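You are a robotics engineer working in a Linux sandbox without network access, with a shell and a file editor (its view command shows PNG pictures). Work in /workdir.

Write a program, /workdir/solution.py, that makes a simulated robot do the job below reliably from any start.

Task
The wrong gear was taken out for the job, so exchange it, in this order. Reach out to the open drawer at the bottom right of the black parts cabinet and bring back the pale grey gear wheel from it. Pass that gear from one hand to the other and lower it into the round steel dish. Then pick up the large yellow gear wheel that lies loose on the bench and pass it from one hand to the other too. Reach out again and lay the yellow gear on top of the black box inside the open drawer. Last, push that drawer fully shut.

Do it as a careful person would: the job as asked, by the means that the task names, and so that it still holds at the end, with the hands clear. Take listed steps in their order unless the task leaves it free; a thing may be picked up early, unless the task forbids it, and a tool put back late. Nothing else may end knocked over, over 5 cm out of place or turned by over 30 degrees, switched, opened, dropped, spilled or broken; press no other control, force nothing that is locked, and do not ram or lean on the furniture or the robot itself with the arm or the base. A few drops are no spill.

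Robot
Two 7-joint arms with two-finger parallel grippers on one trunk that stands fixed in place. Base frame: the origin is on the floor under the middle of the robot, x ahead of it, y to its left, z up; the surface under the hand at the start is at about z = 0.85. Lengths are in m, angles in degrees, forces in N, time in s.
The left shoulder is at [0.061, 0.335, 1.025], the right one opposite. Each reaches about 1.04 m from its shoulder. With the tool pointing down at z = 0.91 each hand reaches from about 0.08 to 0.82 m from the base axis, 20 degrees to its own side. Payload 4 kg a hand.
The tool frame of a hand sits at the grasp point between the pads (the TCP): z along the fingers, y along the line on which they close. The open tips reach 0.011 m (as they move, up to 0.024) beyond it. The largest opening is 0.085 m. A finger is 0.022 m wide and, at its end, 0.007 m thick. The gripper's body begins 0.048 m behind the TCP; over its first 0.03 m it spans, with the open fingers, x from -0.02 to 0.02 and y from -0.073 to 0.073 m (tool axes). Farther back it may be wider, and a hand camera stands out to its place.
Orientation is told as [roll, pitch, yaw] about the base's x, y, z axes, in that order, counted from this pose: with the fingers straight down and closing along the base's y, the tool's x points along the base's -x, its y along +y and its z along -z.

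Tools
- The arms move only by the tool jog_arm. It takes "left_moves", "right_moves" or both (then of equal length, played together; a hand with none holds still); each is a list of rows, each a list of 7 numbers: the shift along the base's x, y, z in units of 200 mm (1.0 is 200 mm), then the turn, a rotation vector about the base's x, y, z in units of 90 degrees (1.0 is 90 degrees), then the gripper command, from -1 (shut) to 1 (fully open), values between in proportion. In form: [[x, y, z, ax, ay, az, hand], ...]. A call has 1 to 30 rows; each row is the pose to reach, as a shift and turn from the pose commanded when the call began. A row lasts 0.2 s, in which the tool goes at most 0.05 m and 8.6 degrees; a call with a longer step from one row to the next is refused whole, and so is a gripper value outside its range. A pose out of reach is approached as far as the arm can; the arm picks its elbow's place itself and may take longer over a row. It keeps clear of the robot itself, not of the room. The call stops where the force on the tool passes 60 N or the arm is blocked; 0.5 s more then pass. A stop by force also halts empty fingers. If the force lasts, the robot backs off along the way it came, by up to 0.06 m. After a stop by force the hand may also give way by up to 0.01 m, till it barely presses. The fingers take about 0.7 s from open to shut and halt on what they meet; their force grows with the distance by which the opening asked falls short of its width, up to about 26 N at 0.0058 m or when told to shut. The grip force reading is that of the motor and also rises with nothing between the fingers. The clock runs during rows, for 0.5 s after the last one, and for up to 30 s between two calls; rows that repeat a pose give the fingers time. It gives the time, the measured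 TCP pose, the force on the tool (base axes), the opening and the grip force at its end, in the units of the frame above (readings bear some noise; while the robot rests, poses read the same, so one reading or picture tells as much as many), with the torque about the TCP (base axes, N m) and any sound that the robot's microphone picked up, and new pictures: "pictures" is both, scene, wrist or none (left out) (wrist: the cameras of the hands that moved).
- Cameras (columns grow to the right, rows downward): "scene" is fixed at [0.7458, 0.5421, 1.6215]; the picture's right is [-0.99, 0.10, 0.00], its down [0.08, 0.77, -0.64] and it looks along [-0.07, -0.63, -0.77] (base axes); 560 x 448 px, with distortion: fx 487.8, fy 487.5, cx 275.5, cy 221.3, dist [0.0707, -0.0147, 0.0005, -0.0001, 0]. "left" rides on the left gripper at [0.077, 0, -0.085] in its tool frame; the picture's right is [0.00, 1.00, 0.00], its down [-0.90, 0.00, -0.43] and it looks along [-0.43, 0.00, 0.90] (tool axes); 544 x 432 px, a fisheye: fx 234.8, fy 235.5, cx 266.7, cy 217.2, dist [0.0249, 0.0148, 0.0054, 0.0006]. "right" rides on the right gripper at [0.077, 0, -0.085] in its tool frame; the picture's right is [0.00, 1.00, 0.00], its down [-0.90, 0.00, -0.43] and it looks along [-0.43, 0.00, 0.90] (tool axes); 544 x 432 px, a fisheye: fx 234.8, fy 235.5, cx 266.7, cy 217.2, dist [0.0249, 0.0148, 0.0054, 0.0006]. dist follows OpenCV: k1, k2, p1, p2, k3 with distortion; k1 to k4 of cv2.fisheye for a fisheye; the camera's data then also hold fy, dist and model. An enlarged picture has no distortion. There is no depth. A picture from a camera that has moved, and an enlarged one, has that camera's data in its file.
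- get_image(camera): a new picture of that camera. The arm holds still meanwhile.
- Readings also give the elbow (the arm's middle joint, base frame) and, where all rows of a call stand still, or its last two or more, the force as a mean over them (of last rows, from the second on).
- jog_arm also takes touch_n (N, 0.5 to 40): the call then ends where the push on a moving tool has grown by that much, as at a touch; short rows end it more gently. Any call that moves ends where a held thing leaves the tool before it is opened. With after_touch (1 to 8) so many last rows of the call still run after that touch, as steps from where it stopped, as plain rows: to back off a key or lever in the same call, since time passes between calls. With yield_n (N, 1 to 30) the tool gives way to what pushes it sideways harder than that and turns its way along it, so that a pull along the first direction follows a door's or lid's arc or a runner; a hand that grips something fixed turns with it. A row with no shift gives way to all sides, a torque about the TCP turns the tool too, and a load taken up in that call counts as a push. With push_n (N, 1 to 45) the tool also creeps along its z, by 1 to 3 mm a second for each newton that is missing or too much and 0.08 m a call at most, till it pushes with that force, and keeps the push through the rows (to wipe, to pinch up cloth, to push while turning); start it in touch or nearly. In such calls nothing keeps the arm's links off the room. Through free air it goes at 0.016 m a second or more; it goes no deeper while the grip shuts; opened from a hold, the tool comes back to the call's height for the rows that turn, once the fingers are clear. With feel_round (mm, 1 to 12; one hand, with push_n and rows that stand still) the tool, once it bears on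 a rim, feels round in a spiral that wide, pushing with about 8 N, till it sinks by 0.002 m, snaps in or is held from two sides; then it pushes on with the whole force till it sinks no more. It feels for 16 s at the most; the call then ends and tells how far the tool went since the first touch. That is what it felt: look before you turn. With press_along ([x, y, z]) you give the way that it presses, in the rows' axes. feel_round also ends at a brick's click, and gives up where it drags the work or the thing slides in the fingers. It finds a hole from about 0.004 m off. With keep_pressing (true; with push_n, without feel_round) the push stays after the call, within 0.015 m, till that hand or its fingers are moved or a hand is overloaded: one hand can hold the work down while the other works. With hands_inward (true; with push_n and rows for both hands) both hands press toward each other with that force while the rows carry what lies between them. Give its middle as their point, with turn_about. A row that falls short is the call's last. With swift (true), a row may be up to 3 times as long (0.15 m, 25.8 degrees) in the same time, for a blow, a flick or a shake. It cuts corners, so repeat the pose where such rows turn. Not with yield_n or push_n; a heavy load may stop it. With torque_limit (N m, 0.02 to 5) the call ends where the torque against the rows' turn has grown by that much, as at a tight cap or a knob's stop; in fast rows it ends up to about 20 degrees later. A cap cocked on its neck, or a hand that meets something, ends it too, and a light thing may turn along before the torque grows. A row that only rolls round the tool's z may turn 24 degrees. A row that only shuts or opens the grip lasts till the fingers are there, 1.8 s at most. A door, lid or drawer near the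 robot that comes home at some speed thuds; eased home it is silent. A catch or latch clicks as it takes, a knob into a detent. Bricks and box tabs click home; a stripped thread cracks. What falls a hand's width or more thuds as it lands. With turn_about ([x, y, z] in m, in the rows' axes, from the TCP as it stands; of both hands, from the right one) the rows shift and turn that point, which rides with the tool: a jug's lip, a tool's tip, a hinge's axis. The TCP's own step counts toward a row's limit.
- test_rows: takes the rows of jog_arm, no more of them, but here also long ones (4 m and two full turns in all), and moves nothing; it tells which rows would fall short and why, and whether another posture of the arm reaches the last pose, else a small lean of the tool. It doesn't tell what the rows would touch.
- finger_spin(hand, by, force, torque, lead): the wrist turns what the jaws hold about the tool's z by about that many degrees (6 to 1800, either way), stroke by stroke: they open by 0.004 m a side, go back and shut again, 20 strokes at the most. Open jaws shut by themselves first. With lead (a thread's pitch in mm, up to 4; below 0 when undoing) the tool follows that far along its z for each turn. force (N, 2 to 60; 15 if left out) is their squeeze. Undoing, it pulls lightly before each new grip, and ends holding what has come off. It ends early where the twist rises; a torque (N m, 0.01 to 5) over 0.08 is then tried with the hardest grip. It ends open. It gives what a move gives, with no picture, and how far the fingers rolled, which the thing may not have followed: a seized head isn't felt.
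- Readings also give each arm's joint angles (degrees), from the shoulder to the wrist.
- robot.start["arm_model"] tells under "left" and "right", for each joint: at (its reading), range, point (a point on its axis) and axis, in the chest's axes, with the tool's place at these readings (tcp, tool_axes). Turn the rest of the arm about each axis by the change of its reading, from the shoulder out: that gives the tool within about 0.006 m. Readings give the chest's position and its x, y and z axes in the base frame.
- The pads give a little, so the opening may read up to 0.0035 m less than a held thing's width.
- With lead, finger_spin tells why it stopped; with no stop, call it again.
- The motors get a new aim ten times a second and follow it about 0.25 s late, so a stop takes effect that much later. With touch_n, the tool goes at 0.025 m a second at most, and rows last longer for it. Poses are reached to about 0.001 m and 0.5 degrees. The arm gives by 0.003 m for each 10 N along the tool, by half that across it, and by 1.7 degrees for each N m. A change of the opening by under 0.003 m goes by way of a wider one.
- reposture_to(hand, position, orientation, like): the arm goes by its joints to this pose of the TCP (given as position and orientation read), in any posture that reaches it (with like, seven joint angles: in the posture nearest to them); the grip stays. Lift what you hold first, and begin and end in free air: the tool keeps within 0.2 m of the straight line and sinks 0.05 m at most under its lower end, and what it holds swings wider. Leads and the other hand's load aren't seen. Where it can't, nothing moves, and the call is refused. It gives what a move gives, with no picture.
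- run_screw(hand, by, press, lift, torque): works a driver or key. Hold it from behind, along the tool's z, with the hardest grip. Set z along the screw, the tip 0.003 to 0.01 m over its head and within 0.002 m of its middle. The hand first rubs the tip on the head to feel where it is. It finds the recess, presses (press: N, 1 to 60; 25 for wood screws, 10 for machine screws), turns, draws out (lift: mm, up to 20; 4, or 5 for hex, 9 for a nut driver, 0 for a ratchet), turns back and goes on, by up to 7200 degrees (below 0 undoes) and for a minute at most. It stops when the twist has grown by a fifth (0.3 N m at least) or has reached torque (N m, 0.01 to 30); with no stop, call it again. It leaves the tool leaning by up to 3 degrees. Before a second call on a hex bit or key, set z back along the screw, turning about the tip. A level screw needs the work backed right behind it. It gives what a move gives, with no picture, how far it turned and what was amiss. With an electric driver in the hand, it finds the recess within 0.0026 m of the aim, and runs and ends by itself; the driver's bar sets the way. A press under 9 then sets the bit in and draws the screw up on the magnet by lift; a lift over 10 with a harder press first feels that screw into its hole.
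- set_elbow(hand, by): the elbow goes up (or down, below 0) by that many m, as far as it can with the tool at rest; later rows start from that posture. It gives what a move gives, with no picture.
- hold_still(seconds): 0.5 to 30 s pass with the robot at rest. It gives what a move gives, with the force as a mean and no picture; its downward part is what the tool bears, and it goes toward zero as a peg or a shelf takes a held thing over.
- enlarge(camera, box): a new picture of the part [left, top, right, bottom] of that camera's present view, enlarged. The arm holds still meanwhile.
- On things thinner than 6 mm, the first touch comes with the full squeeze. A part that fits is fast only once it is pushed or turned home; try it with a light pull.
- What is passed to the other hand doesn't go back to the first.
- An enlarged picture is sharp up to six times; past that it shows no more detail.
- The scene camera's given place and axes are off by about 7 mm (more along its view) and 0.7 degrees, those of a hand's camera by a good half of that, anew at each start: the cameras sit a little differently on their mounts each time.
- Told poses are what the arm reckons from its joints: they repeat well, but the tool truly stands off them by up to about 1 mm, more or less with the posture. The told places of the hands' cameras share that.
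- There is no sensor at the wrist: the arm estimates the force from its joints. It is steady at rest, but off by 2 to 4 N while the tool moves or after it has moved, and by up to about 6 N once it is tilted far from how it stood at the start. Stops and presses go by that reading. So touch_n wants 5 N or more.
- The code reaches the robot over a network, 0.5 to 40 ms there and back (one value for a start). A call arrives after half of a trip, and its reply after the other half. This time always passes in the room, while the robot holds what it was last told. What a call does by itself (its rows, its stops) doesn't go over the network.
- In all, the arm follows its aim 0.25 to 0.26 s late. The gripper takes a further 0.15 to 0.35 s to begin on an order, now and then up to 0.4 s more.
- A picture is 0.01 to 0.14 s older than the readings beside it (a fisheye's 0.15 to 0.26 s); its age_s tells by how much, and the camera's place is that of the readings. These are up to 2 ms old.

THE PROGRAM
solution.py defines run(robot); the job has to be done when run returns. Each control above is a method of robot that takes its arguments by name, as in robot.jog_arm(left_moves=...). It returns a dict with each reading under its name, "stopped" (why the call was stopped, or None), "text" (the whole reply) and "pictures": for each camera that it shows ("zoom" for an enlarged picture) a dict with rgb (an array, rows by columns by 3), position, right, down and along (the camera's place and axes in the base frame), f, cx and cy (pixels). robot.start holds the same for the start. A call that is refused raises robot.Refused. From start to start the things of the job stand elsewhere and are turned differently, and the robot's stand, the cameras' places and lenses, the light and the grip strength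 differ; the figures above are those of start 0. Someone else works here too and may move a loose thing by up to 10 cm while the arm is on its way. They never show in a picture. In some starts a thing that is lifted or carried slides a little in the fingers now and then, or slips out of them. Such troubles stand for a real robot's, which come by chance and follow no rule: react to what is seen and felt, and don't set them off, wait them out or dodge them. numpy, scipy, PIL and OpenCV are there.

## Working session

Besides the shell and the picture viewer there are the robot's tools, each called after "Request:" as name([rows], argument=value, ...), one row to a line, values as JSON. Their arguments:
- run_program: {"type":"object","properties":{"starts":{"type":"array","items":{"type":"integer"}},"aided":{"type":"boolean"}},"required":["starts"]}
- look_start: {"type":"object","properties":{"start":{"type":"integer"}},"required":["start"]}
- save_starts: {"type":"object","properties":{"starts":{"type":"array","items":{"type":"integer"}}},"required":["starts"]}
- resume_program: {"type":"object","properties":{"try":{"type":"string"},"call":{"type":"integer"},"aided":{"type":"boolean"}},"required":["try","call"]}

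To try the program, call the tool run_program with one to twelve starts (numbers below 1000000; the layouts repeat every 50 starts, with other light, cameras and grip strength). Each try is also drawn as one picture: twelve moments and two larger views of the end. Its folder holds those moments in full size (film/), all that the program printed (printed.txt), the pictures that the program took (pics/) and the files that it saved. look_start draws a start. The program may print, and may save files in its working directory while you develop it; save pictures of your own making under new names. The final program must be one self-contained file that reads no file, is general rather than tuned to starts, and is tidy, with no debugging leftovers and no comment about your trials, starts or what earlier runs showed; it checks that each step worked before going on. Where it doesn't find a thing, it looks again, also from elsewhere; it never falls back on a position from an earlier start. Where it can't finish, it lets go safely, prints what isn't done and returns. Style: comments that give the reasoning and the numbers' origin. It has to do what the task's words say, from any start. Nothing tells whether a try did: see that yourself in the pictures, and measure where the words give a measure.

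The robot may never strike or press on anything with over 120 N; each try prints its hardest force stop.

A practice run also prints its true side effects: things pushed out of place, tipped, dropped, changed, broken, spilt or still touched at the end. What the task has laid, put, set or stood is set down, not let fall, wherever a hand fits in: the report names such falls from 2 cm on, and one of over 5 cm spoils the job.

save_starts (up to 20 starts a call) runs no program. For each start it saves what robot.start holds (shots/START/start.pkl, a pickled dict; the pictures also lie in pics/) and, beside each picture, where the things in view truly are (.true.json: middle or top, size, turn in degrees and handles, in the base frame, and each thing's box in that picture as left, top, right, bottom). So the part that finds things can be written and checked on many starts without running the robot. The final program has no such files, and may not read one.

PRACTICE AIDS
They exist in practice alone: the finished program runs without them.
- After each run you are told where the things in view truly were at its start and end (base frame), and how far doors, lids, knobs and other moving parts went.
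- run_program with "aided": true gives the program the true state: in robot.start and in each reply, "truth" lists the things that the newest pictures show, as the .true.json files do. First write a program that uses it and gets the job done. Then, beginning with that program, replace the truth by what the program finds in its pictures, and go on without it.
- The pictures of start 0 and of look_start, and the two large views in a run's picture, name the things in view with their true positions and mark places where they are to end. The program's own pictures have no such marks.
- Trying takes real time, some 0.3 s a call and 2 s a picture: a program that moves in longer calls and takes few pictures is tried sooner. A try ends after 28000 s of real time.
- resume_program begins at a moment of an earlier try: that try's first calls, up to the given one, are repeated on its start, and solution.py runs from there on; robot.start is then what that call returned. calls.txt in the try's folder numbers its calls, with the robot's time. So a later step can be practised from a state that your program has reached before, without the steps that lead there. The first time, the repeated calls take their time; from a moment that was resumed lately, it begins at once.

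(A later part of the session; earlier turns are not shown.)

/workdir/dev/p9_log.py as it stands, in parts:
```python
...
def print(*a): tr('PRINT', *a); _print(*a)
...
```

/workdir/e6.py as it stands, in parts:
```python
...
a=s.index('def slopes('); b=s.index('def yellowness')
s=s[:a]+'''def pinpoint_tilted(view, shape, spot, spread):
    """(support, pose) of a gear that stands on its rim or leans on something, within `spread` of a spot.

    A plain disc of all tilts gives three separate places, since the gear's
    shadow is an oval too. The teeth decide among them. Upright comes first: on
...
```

```bash
cd /workdir && sed -n 780,1332p solution.py | head -c 29500
```

```text
        At the drawer it is 12 cm, so that a held gear hangs over bare bench and not over the lip.
        """
        ahead = np.cross(UP, pose[:3, 1])
        back = 0.12 if self.drawer is not None and apart(pose[:3, 3], self.drawer[:3, 3]) < 0.05 else 0.07
        return shifted(pose, HOVER * UP - back * ahead * (1 if ahead @ pose[:3, 2] > -0.1 else -1))

    def best(self, arm, opening, stances):
        """The cheapest of these Stances that the arm can take, once reach and room are counted in.

        Costs are in degrees of tilt. A stretched arm and a gap of under 7 mm weigh heavily.
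        An overlap rules a stance out, also on the slanting way down to it.
        """
        points, options = hand_points(opening), []
        for stance in stances:
            gap = self.clearance(into(stance.pose, points))
            if gap > -0.001 and arm.stretch(raised(stance.pose, CLOSE)) < FULL_REACH - 0.004:
                options.append(stance._replace(
                    cost=stance.cost + 2000 * max(0, arm.stretch(stance.pose) - EASY_REACH)
                    + 8000 * max(0, 0.007 - gap) + 20000 * max(0, 0.003 - gap)))
        for option in sorted(options, key=lambda option: option.cost)[:60]:
            hover = self.hovering(option.pose)
            way_down = np.linspace(into(hover, points), into(raised(option.pose, CLOSE), points), 20)
            if (self.clearance(way_down.reshape(-1, 3)) > 0
                    and arm.posture(option.pose) is not None and arm.posture(hover) is not None):
                return option
        return Stance(np.inf, None, None, None)

    def stance(self, arm, gear, spot, grip_at, leans=range(0, 59, 2), liked=0, headings=range(-90, 91, 5)):
        """The best way for an arm to have a gear rest at `spot`; grip_at gives the grip for a lean.

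        The gear's tilt counts most, the hand's heading and a lean other than the liked one a little.
        """
        stances = []
        for lean, heading in itertools.product(leans, headings):
            grip = grip_at(lean)
            pose = resting(gear, grip, tool_axes(heading, lean), spot)
            cost = slant((pose @ grip)[:3, 2]) + 0.5 * abs(lean - liked) + 0.3 * abs(heading - np.mean(headings))
            stances.append(Stance(cost, pose, grip, lean))
        return self.best(arm, gear.diameter + FINGER_PLAY, stances)

    def straddle(self, arm, gear, sighting):
        """The best way to take a tilted gear from above, by the ends of its level diameter.

        The hand's camera has to see a face at 25 degrees or more on the way there.
        """
        points, stances = hand_points(gear.diameter), []
        for over, spin, lean in itertools.product((0, 180), range(0, 360, 5), range(0, 76, 15)):
            disc = sighting.top @ frame(-gear.disc / 2 * UP, turn([1, 0, 0], over) @ turn(UP, spin))
            grip = frame([0, 0, tip_reach(gear.diameter) - 0.006], tool_axes(0, lean).T)
            pose = disc @ np.linalg.inv(grip)
            sight = unit(into(self.hovering(pose), LENS) - disc[:3, 3]) @ disc[:3, 2]
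            if (abs(pose[2, 1]) < 0.27 and slant(-pose[:3, 2]) < 50 and sight > 0.42
                    and into(pose, points)[:, 2].min() > sighting.place[2] - 0.001):
                cost = slant(-pose[:3, 2]) + 60 * abs(pose[2, 1]) + 20 * np.linalg.norm(turn_between(arm.aim, pose))
                stances.append(Stance(cost, pose, grip, lean))
        return self.best(arm, gear.diameter + FINGER_PLAY, stances)

    def way_out(self, place):
        """The level shift, of 6 cm at most, that best takes a thing away from the walls and towards bare bench."""
        ways = [turn(UP, heading) @ (length, 0, 0) for heading in range(0, 360, 15) for length in (0.02, 0.04, 0.06)]
        now = self.clearance(place[None])

        def merit(way):                 # a way that first leads nearer to a wall may well go through it
            squeeze = now - self.clearance(np.linspace(place, place + way, 25))
            return self.clearance((place + way)[None]) - 0.5 * apart(place + way, self.bare_spot()) - 20 * squeeze

        return max(ways, key=merit)

    def touching(self, arm, gear, sighting, way):
        """The best way to set the shut fingertips on a gear: at its top, or on the side that leads along `way`."""
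        rim = into(sighting.top, ring(gear.diameter / 2 - 0.003)[:, 0])
        spot, points, stances = rim[np.argmax(rim @ (UP + 0.2 * unit(way)))], hand_points(0), []
        for lean, heading in itertools.product((0, 20, 40, 58), range(-180, 180, 15)):
            axes = tool_axes(heading, lean)
            edge = (-PAD_HALF if lean else 0, 0, tip_reach(0))      # the lowest part of the tips
            pose = frame(spot - axes @ edge, axes)
            if self.clearance(into(shifted(pose, way), points)) > 0.003:
                stances.append(Stance(0.3 * lean + 0.1 * abs(heading), pose, None, lean))
        return self.best(arm, 0, stances)

    def bare_spot(self):
        """A place on the bench that both hands reach, well inside its edges and away from the dish.

        The bench is clear for 0.5 m in front of the drawer and 0.3 m to either side.
        """
        box = self.drawer[:3, 3]
        middle = np.array([min(box[0] - 0.23, 0.58), 0.03 + 0.3 * box[1], BENCH])
        spots = [middle + (x, y, 0) for x in (0, -0.04) for y in (0, -0.04, 0.04, -0.08, 0.08)]
        return max(spots, key=lambda spot: min(apart(spot, self.dish), 0.13))

    def meeting(self, giver, taker, take):
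        """The gear's pose for a pass; `take` is the taker's tool pose in the gear's frame.

        The hands come from their own sides and the pair is rolled about the line
        between them, so that the joints have room and the gear stays low, with
        every part of the hands 8 cm up, over the dish and the drawer.
        """
        tools = np.linalg.inv(giver.hold), take
        across = giver.side * unit(tools[1][:3, 2] - tools[0][:3, 2])
        ahead = sum(tool[:3, 2] + 0.05 * tool[:3, 0] for tool in tools)
        ahead = unit(ahead - across * (ahead @ across))
        options = []
        for roll in range(-90, 91, 15):
            turned = frame(axes=turn([0, 1, 0], roll) @ np.array([ahead, across, np.cross(ahead, across)]))
            lowest = min(into(turned @ tool, hand_points(0.06))[:, 2].min() for tool in tools)
            pose = shifted(turned, self.bare_spot() + (0.08 - lowest) * UP)
            postures = [arm.posture(pose @ tool) for arm, tool in zip((giver, taker), tools)]
            if not any(joints is None for joints in postures):
                strain = sum(3 * max(0, 25 - arm.slack(joints)) + max(0, 25 - joints[5]) + 0.1 * abs(joints[6])
                             for arm, joints in zip((giver, taker), postures))
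                options.append((strain - 300 * lowest, pose))
        return min(options, key=lambda option: option[0], default=(np.inf, None))


# ------------------------------------------------------------------- the job

class Job:
    def __init__(self, robot):
        readings = dict(robot.start)
        self.arms = [Arm(robot, name, readings) for name in ("right", "left")]
        self.layout = Layout()
        self.scene = Camera(robot, self.layout)
        self.eyes = {arm: Camera(robot, self.layout, arm) for arm in self.arms}
        self.before = None              # the scene camera's view before anything is moved
        self.undone = ["grey gear into the dish", "yellow gear on to the box", "drawer shut"]

    def do(self):
        self.get_ready()
        self.deliver(GREY)
        self.undone.pop(0)
        self.deliver(YELLOW)
        self.undone.pop(0)
        self.shut_drawer()
        self.undone.pop(0)

    def other(self, arm):
        return self.arms[arm is self.arms[0]]

    def rise(self, arm):
        """Take a low hand straight up out of the dish or the drawer, then back to where long moves begin."""
        if arm.pose[2, 3] < BENCH + HOVER + 0.015:
            arm.jog(raised(arm.pose, CLOSE), 0.015)
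            arm.jog(raised(self.layout.hovering(arm.aim), -CLOSE - 0.02))

    def park(self, arm):
        """Back beside its own shoulder: clear of the work, and of the scene camera's view even from behind."""
        self.rise(arm)
        pose = frame([0.25, 0.56 * arm.side, BENCH + 0.21], tool_axes(0, 10))
        if np.linalg.norm(arm.pose[:3, 3] - pose[:3, 3]) > 0.01:
            arm.travel(pose)

    # -------------------------------------------------------------- looking

    def lookouts(self, arm):
        """Poses from which a hand's camera overlooks the bench on its own side and in the middle."""
        return [frame([x, y * arm.side, BENCH + 0.25], tool_axes(0, lean))
                for x, y, lean in ((0.5, 0.2, 25), (0.6, 0.03, 45), (0.4, 0.03, 5), (0.6, 0.3, 45))]

    def side_views(self, arm, place):
        """Low poses round a place, 60 degrees apart: to one of them a gear on its rim shows its face."""
        axes = tool_axes(-90 * arm.side, 30)    # the lens then looks straight down, and its wide view does the rest
        poses = [frame(place + turn(UP, -bearing * arm.side) @ (-0.22, 0, 0.13), axes) for bearing in (90, 30, 150)]
        return [pose for pose in poses if pose[0, 3] > 0.25 and abs(pose[1, 3]) < 0.5
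                and self.layout.clearance(into(pose, hand_points(FULL_OPEN))) > 0.03
                and arm.posture(pose) is not None]

    def get_ready(self):
        """Set both hand cameras right, then find the box and the dish."""
        for arm in self.arms:           # apart first, since each hand is about to turn half round
            arm.go(shifted(arm.aim, (0, 0.3 * arm.side - arm.aim[1, 3], 0)))
        for arm in self.arms:
            for pose in self.lookouts(arm):     # the dark fingers need the pale bench behind them
                arm.travel(pose)
                if self.eyes[arm].calibrate():
                    break
            self.park(arm)

        def box_in_view(eye):           # a dark oblong may be anything; the box is the one under the grey gear
            gear = eye.search(SHAPE_OF[GREY])
            box = gear and eye.inspect(BOX, np.r_[gear.place[:2], BOX_TOP], (BOX_WIDTH - GREY.diameter) / 2)
            return box and (gear, box)

        found = self.look_round(self.lookouts, box_in_view)
        if not found:
            raise Trouble("the grey gear on its box is nowhere to be seen")
        gear, box = found
        self.note(BOX, box)
        # The scene camera errs by up to 5 cm at this distance, a hand's by a tenth of that.
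        rough = self.scene.inspect(SHAPE_OF[GREY], gear.place, 0.07)
        if rough:
            self.scene.align(rough.top[:3, 3], gear.top[:3, 3])
        self.before = self.scene.whole()
        self.note(DISH, self.find(DISH))

    def look_round(self, poses, look):
        """What look(camera) first finds as each hand in turn goes through its poses(arm), or None."""
        for arm in self.arms:
            found = None
            for pose in poses(arm):
                arm.travel(pose)
                found = look(self.eyes[arm])
                if found:
                    break
            self.park(arm)
            if found:
                return found
        return None

    def looks(self, shape):
        """The results of ever wider looks for a thing; both hands are empty and parked."""
        yield self.scene.search(shape)
        # A gear that fell may stand on its rim or lean on something. It shows as a change in the scene.
        changes = [] if shape is DISH or shape is BOX else self.scene.changes(self.before)
        yield self.scene.first_of(shape, changes, any_tilt=True)
        yield self.look_round(self.lookouts, lambda eye: eye.search(shape))
        for place in changes[:4]:
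            yield self.look_round(lambda arm: self.side_views(arm, place),
                                  lambda eye: eye.first_of(shape, [place], any_tilt=True))

    def find(self, shape, tried=()):
        """A Sighting of a thing, wherever it now is. One that repeats those `tried` in vain comes last."""
        repeats = []
        for sighting in filter(None, self.looks(shape)):
            scatter = 0.015 if sighting.tilted else 0.002
            count = sum(old.tilted == sighting.tilted and apart(old.place, sighting.place) < scatter for old in tried)
            if count == 0:
                return sighting
            repeats.append((count, sighting))
        if not repeats:
            raise Trouble(f"the {shape.name} is nowhere to be seen")
        count, sighting = min(repeats, key=lambda repeat: repeat[0])
        if count > 2:
            raise Trouble(f"the {shape.name} can't be got from where it lies")
        return sighting

    def note(self, shape, sighting):
        """Keep the place of the dish or the box."""
        if sighting and shape is DISH:
            self.layout.dish = np.r_[sighting.place[:2], DISH_FLOOR]
        elif sighting and shape is BOX:
            self.layout.drawer = frame(np.r_[sighting.place[:2], BOX_TOP], sighting.top[:3, :3])

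    def home_in(self, arm, shape, sighting, plan):
        """Bring a hand to CLOSE over its work, looking twice on the way.

        plan(sighting) makes the Stance. Gives the last Stance and Sighting, or
        None twice if the thing has left its place or isn't at rest.
        """
        eye, stance = self.eyes[arm], plan(sighting)
        if stance.pose is None:
            raise Lost(f"the {arm.name} hand finds no way to the {shape.name}")
        arm.travel(self.layout.hovering(stance.pose))
        for neighbour, place in map(self.goal, (GREY, YELLOW)):     # the fingers may have to pass close by them
            if neighbour is not shape and apart(place, sighting.place) < 0.13:
                self.note(neighbour, eye.inspect(neighbour, place, 0.03))
        for spread, tolerance in ((0.055, 0.065), (0.012, 0.004)):
            before, sighting = sighting, eye.inspect(shape, sighting.place, spread, sighting.tilted)
            if sighting is None or apart(sighting.place, before.place) > tolerance:
                return None, None
            self.note(shape, sighting)
            stance = plan(sighting)
            if stance.pose is None:
                return None, None
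            if shape is not BOX:        # from close by the hand and its gear hide the box
                arm.go(raised(stance.pose, CLOSE))
        return stance, sighting

    # ------------------------------------------------------------- planning

    def goal(self, gear):
        """The shape of the thing on which a gear is to lie, and the spot on it."""
        return (DISH, self.layout.dish) if gear is GREY else (BOX, self.layout.drawer[:3, 3])

    def picking(self, arm, gear, sighting, **choice):
        """How a hand best picks the gear up."""
        if sighting.tilted:
            return self.layout.straddle(arm, gear, sighting)
        return self.layout.stance(arm, gear, sighting.place, lambda lean: tip_grip(gear, lean, sighting.gap), **choice)

    def taking(self, arm, gear, flip):
        """How a hand best lays the gear down, with the grip that it has to take for that."""
        # Face to face the pads can go past the disc; 4 mm is the hub, which is below in the dish.
        beyond = HUB_HEIGHT if gear is GREY else 0.002
        return self.layout.stance(arm, gear, self.goal(gear)[1],
                                  lambda lean: tip_grip(gear, lean, beyond) if flip else side_grip(gear))

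    # ------------------------------------------------------------- handling

    def deliver(self, gear):
        """Pick a gear up, pass it over and lay it in its place; after a mishap, go on from where it lies."""
        taker = None                    # once it is passed, only this hand touches it, as long as it can reach it
        tried = []
        for _ in range(12):
            sighting = self.find(SHAPE_OF[gear], tried)
            costs = {arm: self.picking(arm, gear, sighting).cost for arm in self.arms}
            arm = taker if taker and costs[taker] < np.inf else min(costs, key=costs.get)
            if costs[arm] < np.inf and arm is not taker:
                taker = None
            tried.append(sighting)
            try:
                if costs[arm] == np.inf:
                    self.drag_clear(gear, sighting)
                elif sighting.tilted:   # first it is laid flat
                    self.pick(arm, gear, sighting)
                    self.put_aside(arm)
                elif taker:
                    self.fetch_again(taker, gear, sighting)
                else:
                    taker = self.fetch_and_pass(gear, sighting)
                if taker and taker.holding:
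                    self.park(self.other(taker))
                    self.lay_down(taker)
                    self.park(taker)
                    return
            except Lost as mishap:
                print(f"Looking again: {mishap}.")
            self.free_hands()
        raise Trouble(f"the {gear.name} keeps getting away")

    def fetch_and_pass(self, gear, sighting):
        """Gives the hand that has the gear in the end, or None if it was only brought nearer."""
        # A hand that leans by over 44 degrees leaves no room for a second one at its side.
        leans = range(0, 45 if gear is YELLOW else 59, 2)
        picks = {arm: self.picking(arm, gear, sighting, leans=leans).cost for arm in self.arms}
        lays = {arm: self.taking(arm, gear, gear is GREY or not sighting.hub_up).cost for arm in self.arms}
        least = min(picks.values()) + min(lays.values())
        if least == np.inf:
            raise Trouble(f"the {gear.name} or its place is out of reach")
        giver = min(self.arms, key=lambda arm: picks[arm] + lays[self.other(arm)])
        if picks[giver] + lays[self.other(giver)] > least + 100:
            # One arm alone reaches both places well. It puts the gear where the other can pick it up.
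            self.pick(min(picks, key=picks.get), gear, sighting)
            return None
        hub_up = self.pick(giver, gear, sighting, leans=leans)
        return self.hand_over(giver, flip=gear is GREY or not hub_up)

    def fetch_again(self, arm, gear, sighting):
        """Pick up a gear that fell after its pass; a yellow one that fell hub down is turned over instead."""
        if gear is GREY or sighting.hub_up:
            hub_up = self.pick(arm, gear, sighting, liked=self.taking(arm, gear, True).lean or 0)
            if gear is YELLOW and not hub_up:
                self.put_aside(arm)
            return
        # The wrist nears the bench at 62 degrees of lean, the camera at 46 the other way. That turns
        # the gear 18 degrees past upright, where 11 are enough for it to settle on its other face.
        steep = self.picking(arm, gear, sighting, leans=[62]).cost < 80
        hub_up = self.pick(arm, gear, sighting, **({"leans": [62]} if steep else {}))
        self.put_aside(arm, **({"leans": [-46], "headings": range(90, 271, 10)} if steep and not hub_up else {}))

    def drag_clear(self, gear, sighting):
        """Draw a gear that is too hemmed in for a grip into the open, with the shut fingertips resting on it."""
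        way = self.layout.way_out(sighting.top[:3, 3])
        arm = min(self.arms, key=lambda arm: self.layout.touching(arm, gear, sighting, way).cost)
        arm.grip(0)

        def hover_over(seen):
            stance = self.layout.touching(arm, gear, seen, way)
            if stance.pose is None:
                raise Lost(f"no finger gets at the {gear.name}")
            arm.travel(self.layout.hovering(stance.pose))
            return stance

        stance = hover_over(sighting)
        closer = self.eyes[arm].inspect(SHAPE_OF[gear], sighting.place, 0.03, sighting.tilted)
        if closer:
            stance = hover_over(closer)
        elif not sighting.tilted:       # one on its rim may be edge-on from here
            raise Lost(f"the {gear.name} isn't where it was seen")
        arm.go(raised(stance.pose, CLOSE))
        arm.jog(raised(stance.pose, -0.007), 0.003, touch_n=6)      # a gear that rests on its hub tips by 4 mm
        arm.jog(raised(arm.pose, -0.002))                           # the arm's give makes that 6 N
        arm.jog(shifted(arm.aim, way), 0.004, touch_n=15)
        arm.go(raised(arm.pose, CLOSE), 0.015)

    def pick(self, arm, gear, sighting, **choice):
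        """Take a gear from where it lies; says whether its hub is up."""
        arm.grip(gear.diameter + 0.02)
        stance, sighting = self.home_in(arm, SHAPE_OF[gear], sighting,
                                        lambda seen: self.picking(arm, gear, seen, **choice))
        if stance is None:
            raise Lost(f"the {gear.name} isn't where it was seen")
        arm.opening = gear.diameter + FINGER_PLAY
        arm.go(raised(stance.pose, 0.02), 0.012)
        if not arm.jog(raised(stance.pose, 0.003), 0.005, touch_n=12):
            raise Lost(f"the fingers met something over the {gear.name}")
        arm.settle(raised(stance.pose, 0.003))
        # The disc is thin, so the tips feel for the surface. They stand further out
        # once shut on the gear, and then are to be 0.3 mm off it.
        arm.jog(raised(arm.aim, -0.008), 0.002, touch_n=8)
        swing = (tip_reach(gear.diameter) - tip_reach(arm.opening)) * -stance.pose[2, 2]
        arm.jog(raised(stance.pose, arm.pose[2, 3] - stance.pose[2, 3] + swing + 0.0003))
        arm.grip(0)
        if not arm.spans(gear):
            raise Lost(f"the fingers missed the {gear.name}")
        arm.holding, arm.hold = gear, stance.grip
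        arm.go(raised(stance.pose, CLOSE), 0.015)
        arm.go(self.layout.hovering(stance.pose))
        self.eyes[arm].measure_hold()
        return sighting.hub_up

    def hand_over(self, giver, flip):
        """Pass the held gear to the other hand, which closes across the giver's fingers; gives that hand."""
        taker, gear = self.other(giver), giver.holding
        grip = self.taking(taker, gear, flip).grip
        if grip is None:
            raise Trouble(f"the {taker.name} hand can't reach the place for the {gear.name}")
        takes = [frame(axes=turn(UP, quarter) @ turn([1, 0, 0], 180 * flip)) @ np.linalg.inv(grip)
                 for quarter in (90, -90)]
        _, meeting, take = min(((*self.layout.meeting(giver, taker, take), take) for take in takes),
                               key=lambda option: option[0])
        if meeting is None:
            raise Trouble("the hands can't meet")

        def short_by(gap):
            return meeting @ shifted(take, -gap * (UP if flip else take[:3, 2]))

        taker.grip(gear.diameter + 0.022)
        giver.travel(meeting @ np.linalg.inv(giver.hold))
        taker.travel(short_by(0.08))
        for _ in range(3):
            taker.go(short_by(0.045))
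            self.eyes[giver].measure_hold()
            meeting = giver.pose @ giver.hold
            taker.go(short_by(0.03))
            taker.go(short_by(0), 0.006)
            taker.settle(short_by(0))
            taker.grip(0)
            if taker.spans(gear):
                break
            taker.grip(gear.diameter + 0.022)
        else:
            taker.go(short_by(0.08))
            raise Lost(f"the {taker.name} hand gets no hold of the {gear.name}")
        giver.holding = None
        giver.grip(gear.diameter + 0.016)
        passed = taker.spans(gear)
        giver.go(shifted(giver.aim, 0.06 * meeting[:3, 2]), 0.015)
        if not passed:
            raise Lost(f"the {gear.name} fell as the {giver.name} hand let go")
        taker.holding, taker.hold = gear, grip
        return taker

    def lay_down(self, arm):
        """Lower the held gear into the dish or on to the box, and see that it lies there."""
        eye, gear = self.eyes[arm], arm.holding

        def plan(_):
            eye.measure_hold()
            return self.layout.stance(arm, gear, self.goal(gear)[1], lambda lean: arm.hold)

        for _ in range(4):
            shape, spot = self.goal(gear)
            stance, _ = self.home_in(arm, shape, Sighting(spot), plan)
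            if stance and self.lower(arm, stance.pose):
                break
            self.rise(arm)
            sighting = eye.search(shape) or self.scene.search(shape)
            if sighting is None:        # free both cameras for a wider look
                self.free_hands()
                self.note(shape, self.find(shape))
                raise Lost(f"the {shape.name} had moved out of sight")
            self.note(shape, sighting)
        else:
            raise Trouble(f"the way down to the {shape.name} isn't free")
        spot = self.goal(gear)[1]
        seen = eye.inspect(SHAPE_OF[gear], spot, 0.03)
        # 20 mm off the middle a gear still lies flat on the dish's floor, and well inside the box's edge.
        if (seen is None or apart(seen.place, spot) > 0.02 or abs(seen.place[2] - spot[2]) > 0.005
                or gear is YELLOW and not seen.hub_up):
            raise Lost(f"the {gear.name} doesn't lie well at the {shape.name}")

    def lower(self, arm, pose):
        """Go down till the gear or a fingertip touches, let go and draw back; not if something is in the way."""
        opening = arm.width + 0.009
        arm.go(raised(pose, CLOSE))
        if not arm.jog(raised(pose, 0.007), 0.005, touch_n=12):
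            return False
        arm.holding = None
        arm.jog(raised(arm.aim, -0.011), 0.002, touch_n=8)
        arm.jog(arm.pose)               # takes the push off
        arm.grip(opening)
        arm.go(raised(pose, CLOSE), 0.012)
        arm.go(self.layout.hovering(pose))
        return True

    def put_aside(self, arm, **choice):
        """Set the held gear down on bare bench."""
        self.rise(arm)
        stance = self.layout.stance(arm, arm.holding, self.layout.bare_spot(), lambda lean: arm.hold, **choice)
        if stance.pose is None:
            raise Trouble(f"the {arm.name} hand finds no way to set the {arm.holding.name} down")
        arm.travel(self.layout.hovering(stance.pose))
        if not self.lower(arm, stance.pose):
            arm.holding = None          # it rests on something already
            arm.grip(arm.width + 0.009)

    def free_hands(self):
        """Empty, open and park both hands, the empty one first."""
        for arm in sorted(self.arms, key=lambda arm: arm.holding is not None):
            try:
                if arm.holding:
                    self.put_aside(arm)
            except Lost as mishap:
                print(f"Meanwhile {mishap}.")
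            if arm.opening == 0:
                arm.grip(max(arm.width + 0.009, 0.04))
            self.park(arm)

    # --------------------------------------------------------------- drawer

    def shut_drawer(self):
        """Push the drawer's front with the shut fingertips till it goes no further."""
        arm = self.arms[int(self.layout.drawer[1, 3] > 0)]
        drawer = self.layout.drawer
        axes = drawer[:3, :3] @ tool_axes(0, 58)

        def pushed(way, up=0.0):
            """The pose in which the tips' front edge has pushed the drawer by `way`."""
            return frame(into(drawer, (DRAWER_FRONT + way, 0, up)) - axes @ (PAD_HALF, 0, tip_reach(0)), axes)

        def reached(pose):
            return (pose[:3, 3] - pushed(0)[:3, 3]) @ drawer[:3, 0]

        arm.grip(0)
        arm.travel(pushed(-0.06, 0.06))
        arm.go(pushed(-0.03), 0.02)
        arm.jog(pushed(DRAWER_TRAVEL - 0.005), 0.005, touch_n=10)
        # The cabinet stands loose and slides from about 10 N on, so the last bit goes in
        # small steps. The tips fall behind their aim by 1 mm for each 3 N; the drawer runs
        # with under 2 N, so 2 mm behind is its stop.
        way = reached(arm.aim)
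        while way - reached(arm.pose) < 0.002 and way < DRAWER_TRAVEL + 0.02:
            way += 0.001
            arm.jog(pushed(way))
        travel = reached(arm.pose)
        arm.go(pushed(travel - 0.03), 0.015)
        arm.go(pushed(-0.03, 0.10))
        self.park(arm)
        if abs(travel - DRAWER_TRAVEL) > 0.008:
            raise Trouble(f"the drawer stopped after {travel:.3f} m")


def run(robot):
    job = Job(robot)
    try:
        job.do()
        print("The gears are exchanged and the drawer is shut.")
    except (Trouble, robot.Refused) as trouble:
        print(f"Stopped: {trouble}. Not done: {'; '.join(job.undone)}.")
        try:
            job.free_hands()
        except (Trouble, robot.Refused) as further:
            print(f"The hands aren't parked: {further}.")
```

```bash
cd /workdir && python3 - <<'E'
import ast,re,collections
src=open('solution.py').read()
t=ast.parse(src)
defs=set()
for n in ast.walk(t):
    if isinstance(n,(ast.FunctionDef,ast.ClassDef)): defs.add(n.name)
    elif isinstance(n,ast.Name) and isinstance(n.ctx,ast.Store): defs.add(n.id)
    elif isinstance(n,ast.Attribute) and isinstance(n.ctx,ast.Store): defs.add(n.attr)
    elif isinstance(n,ast.alias): defs.add((n.asname or n.name).split('.')[0])
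    elif isinstance(n,ast.arg): defs.add(n.arg)
loads=collections.Counter()
for n in ast.walk(t):
    if isinstance(n,ast.Name) and isinstance(n.ctx,ast.Load): loads[n.id]+=1
    elif isinstance(n,ast.Attribute) and isinstance(n.ctx,ast.Load): loads[n.attr]+=1
print([d for d in sorted(defs) if not loads[d]])
# per function unused locals
for f in ast.walk(t):
    if isinstance(f,ast.FunctionDef):
        st={n.id for n in ast.walk(f) if isinstance(n,ast.Name) and isinstance(n.ctx,ast.Store)}|{a.arg for a in f.args.args}
        ld={n.id for n in ast.walk(f) if isinstance(n,ast.Name) and isinstance(n.ctx,ast.Load)}
        u=st-ld-{'_','self'}
        if u: print(f.name,u)
E
grep -n -i -E "open\(|truth|pickle|start [0-9]|trial|debug|imwrite" solution.py; tail -5 solution.py; cp solution.py cand_A.py
```

```text
['_', '__init__', 'run']
404:                lambda trial: -self.support(outline_at(trial * steps), blur, 0.5).mean(), best,
505:    change = view.fit(lambda trial: placed(pose(trial), outline), steps)
        print(f"Stopped: {trouble}. Not done: {'; '.join(job.undone)}.")
        try:
            job.free_hands()
        except (Trouble, robot.Refused) as further:
            print(f"The hands aren't parked: {further}.")
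```

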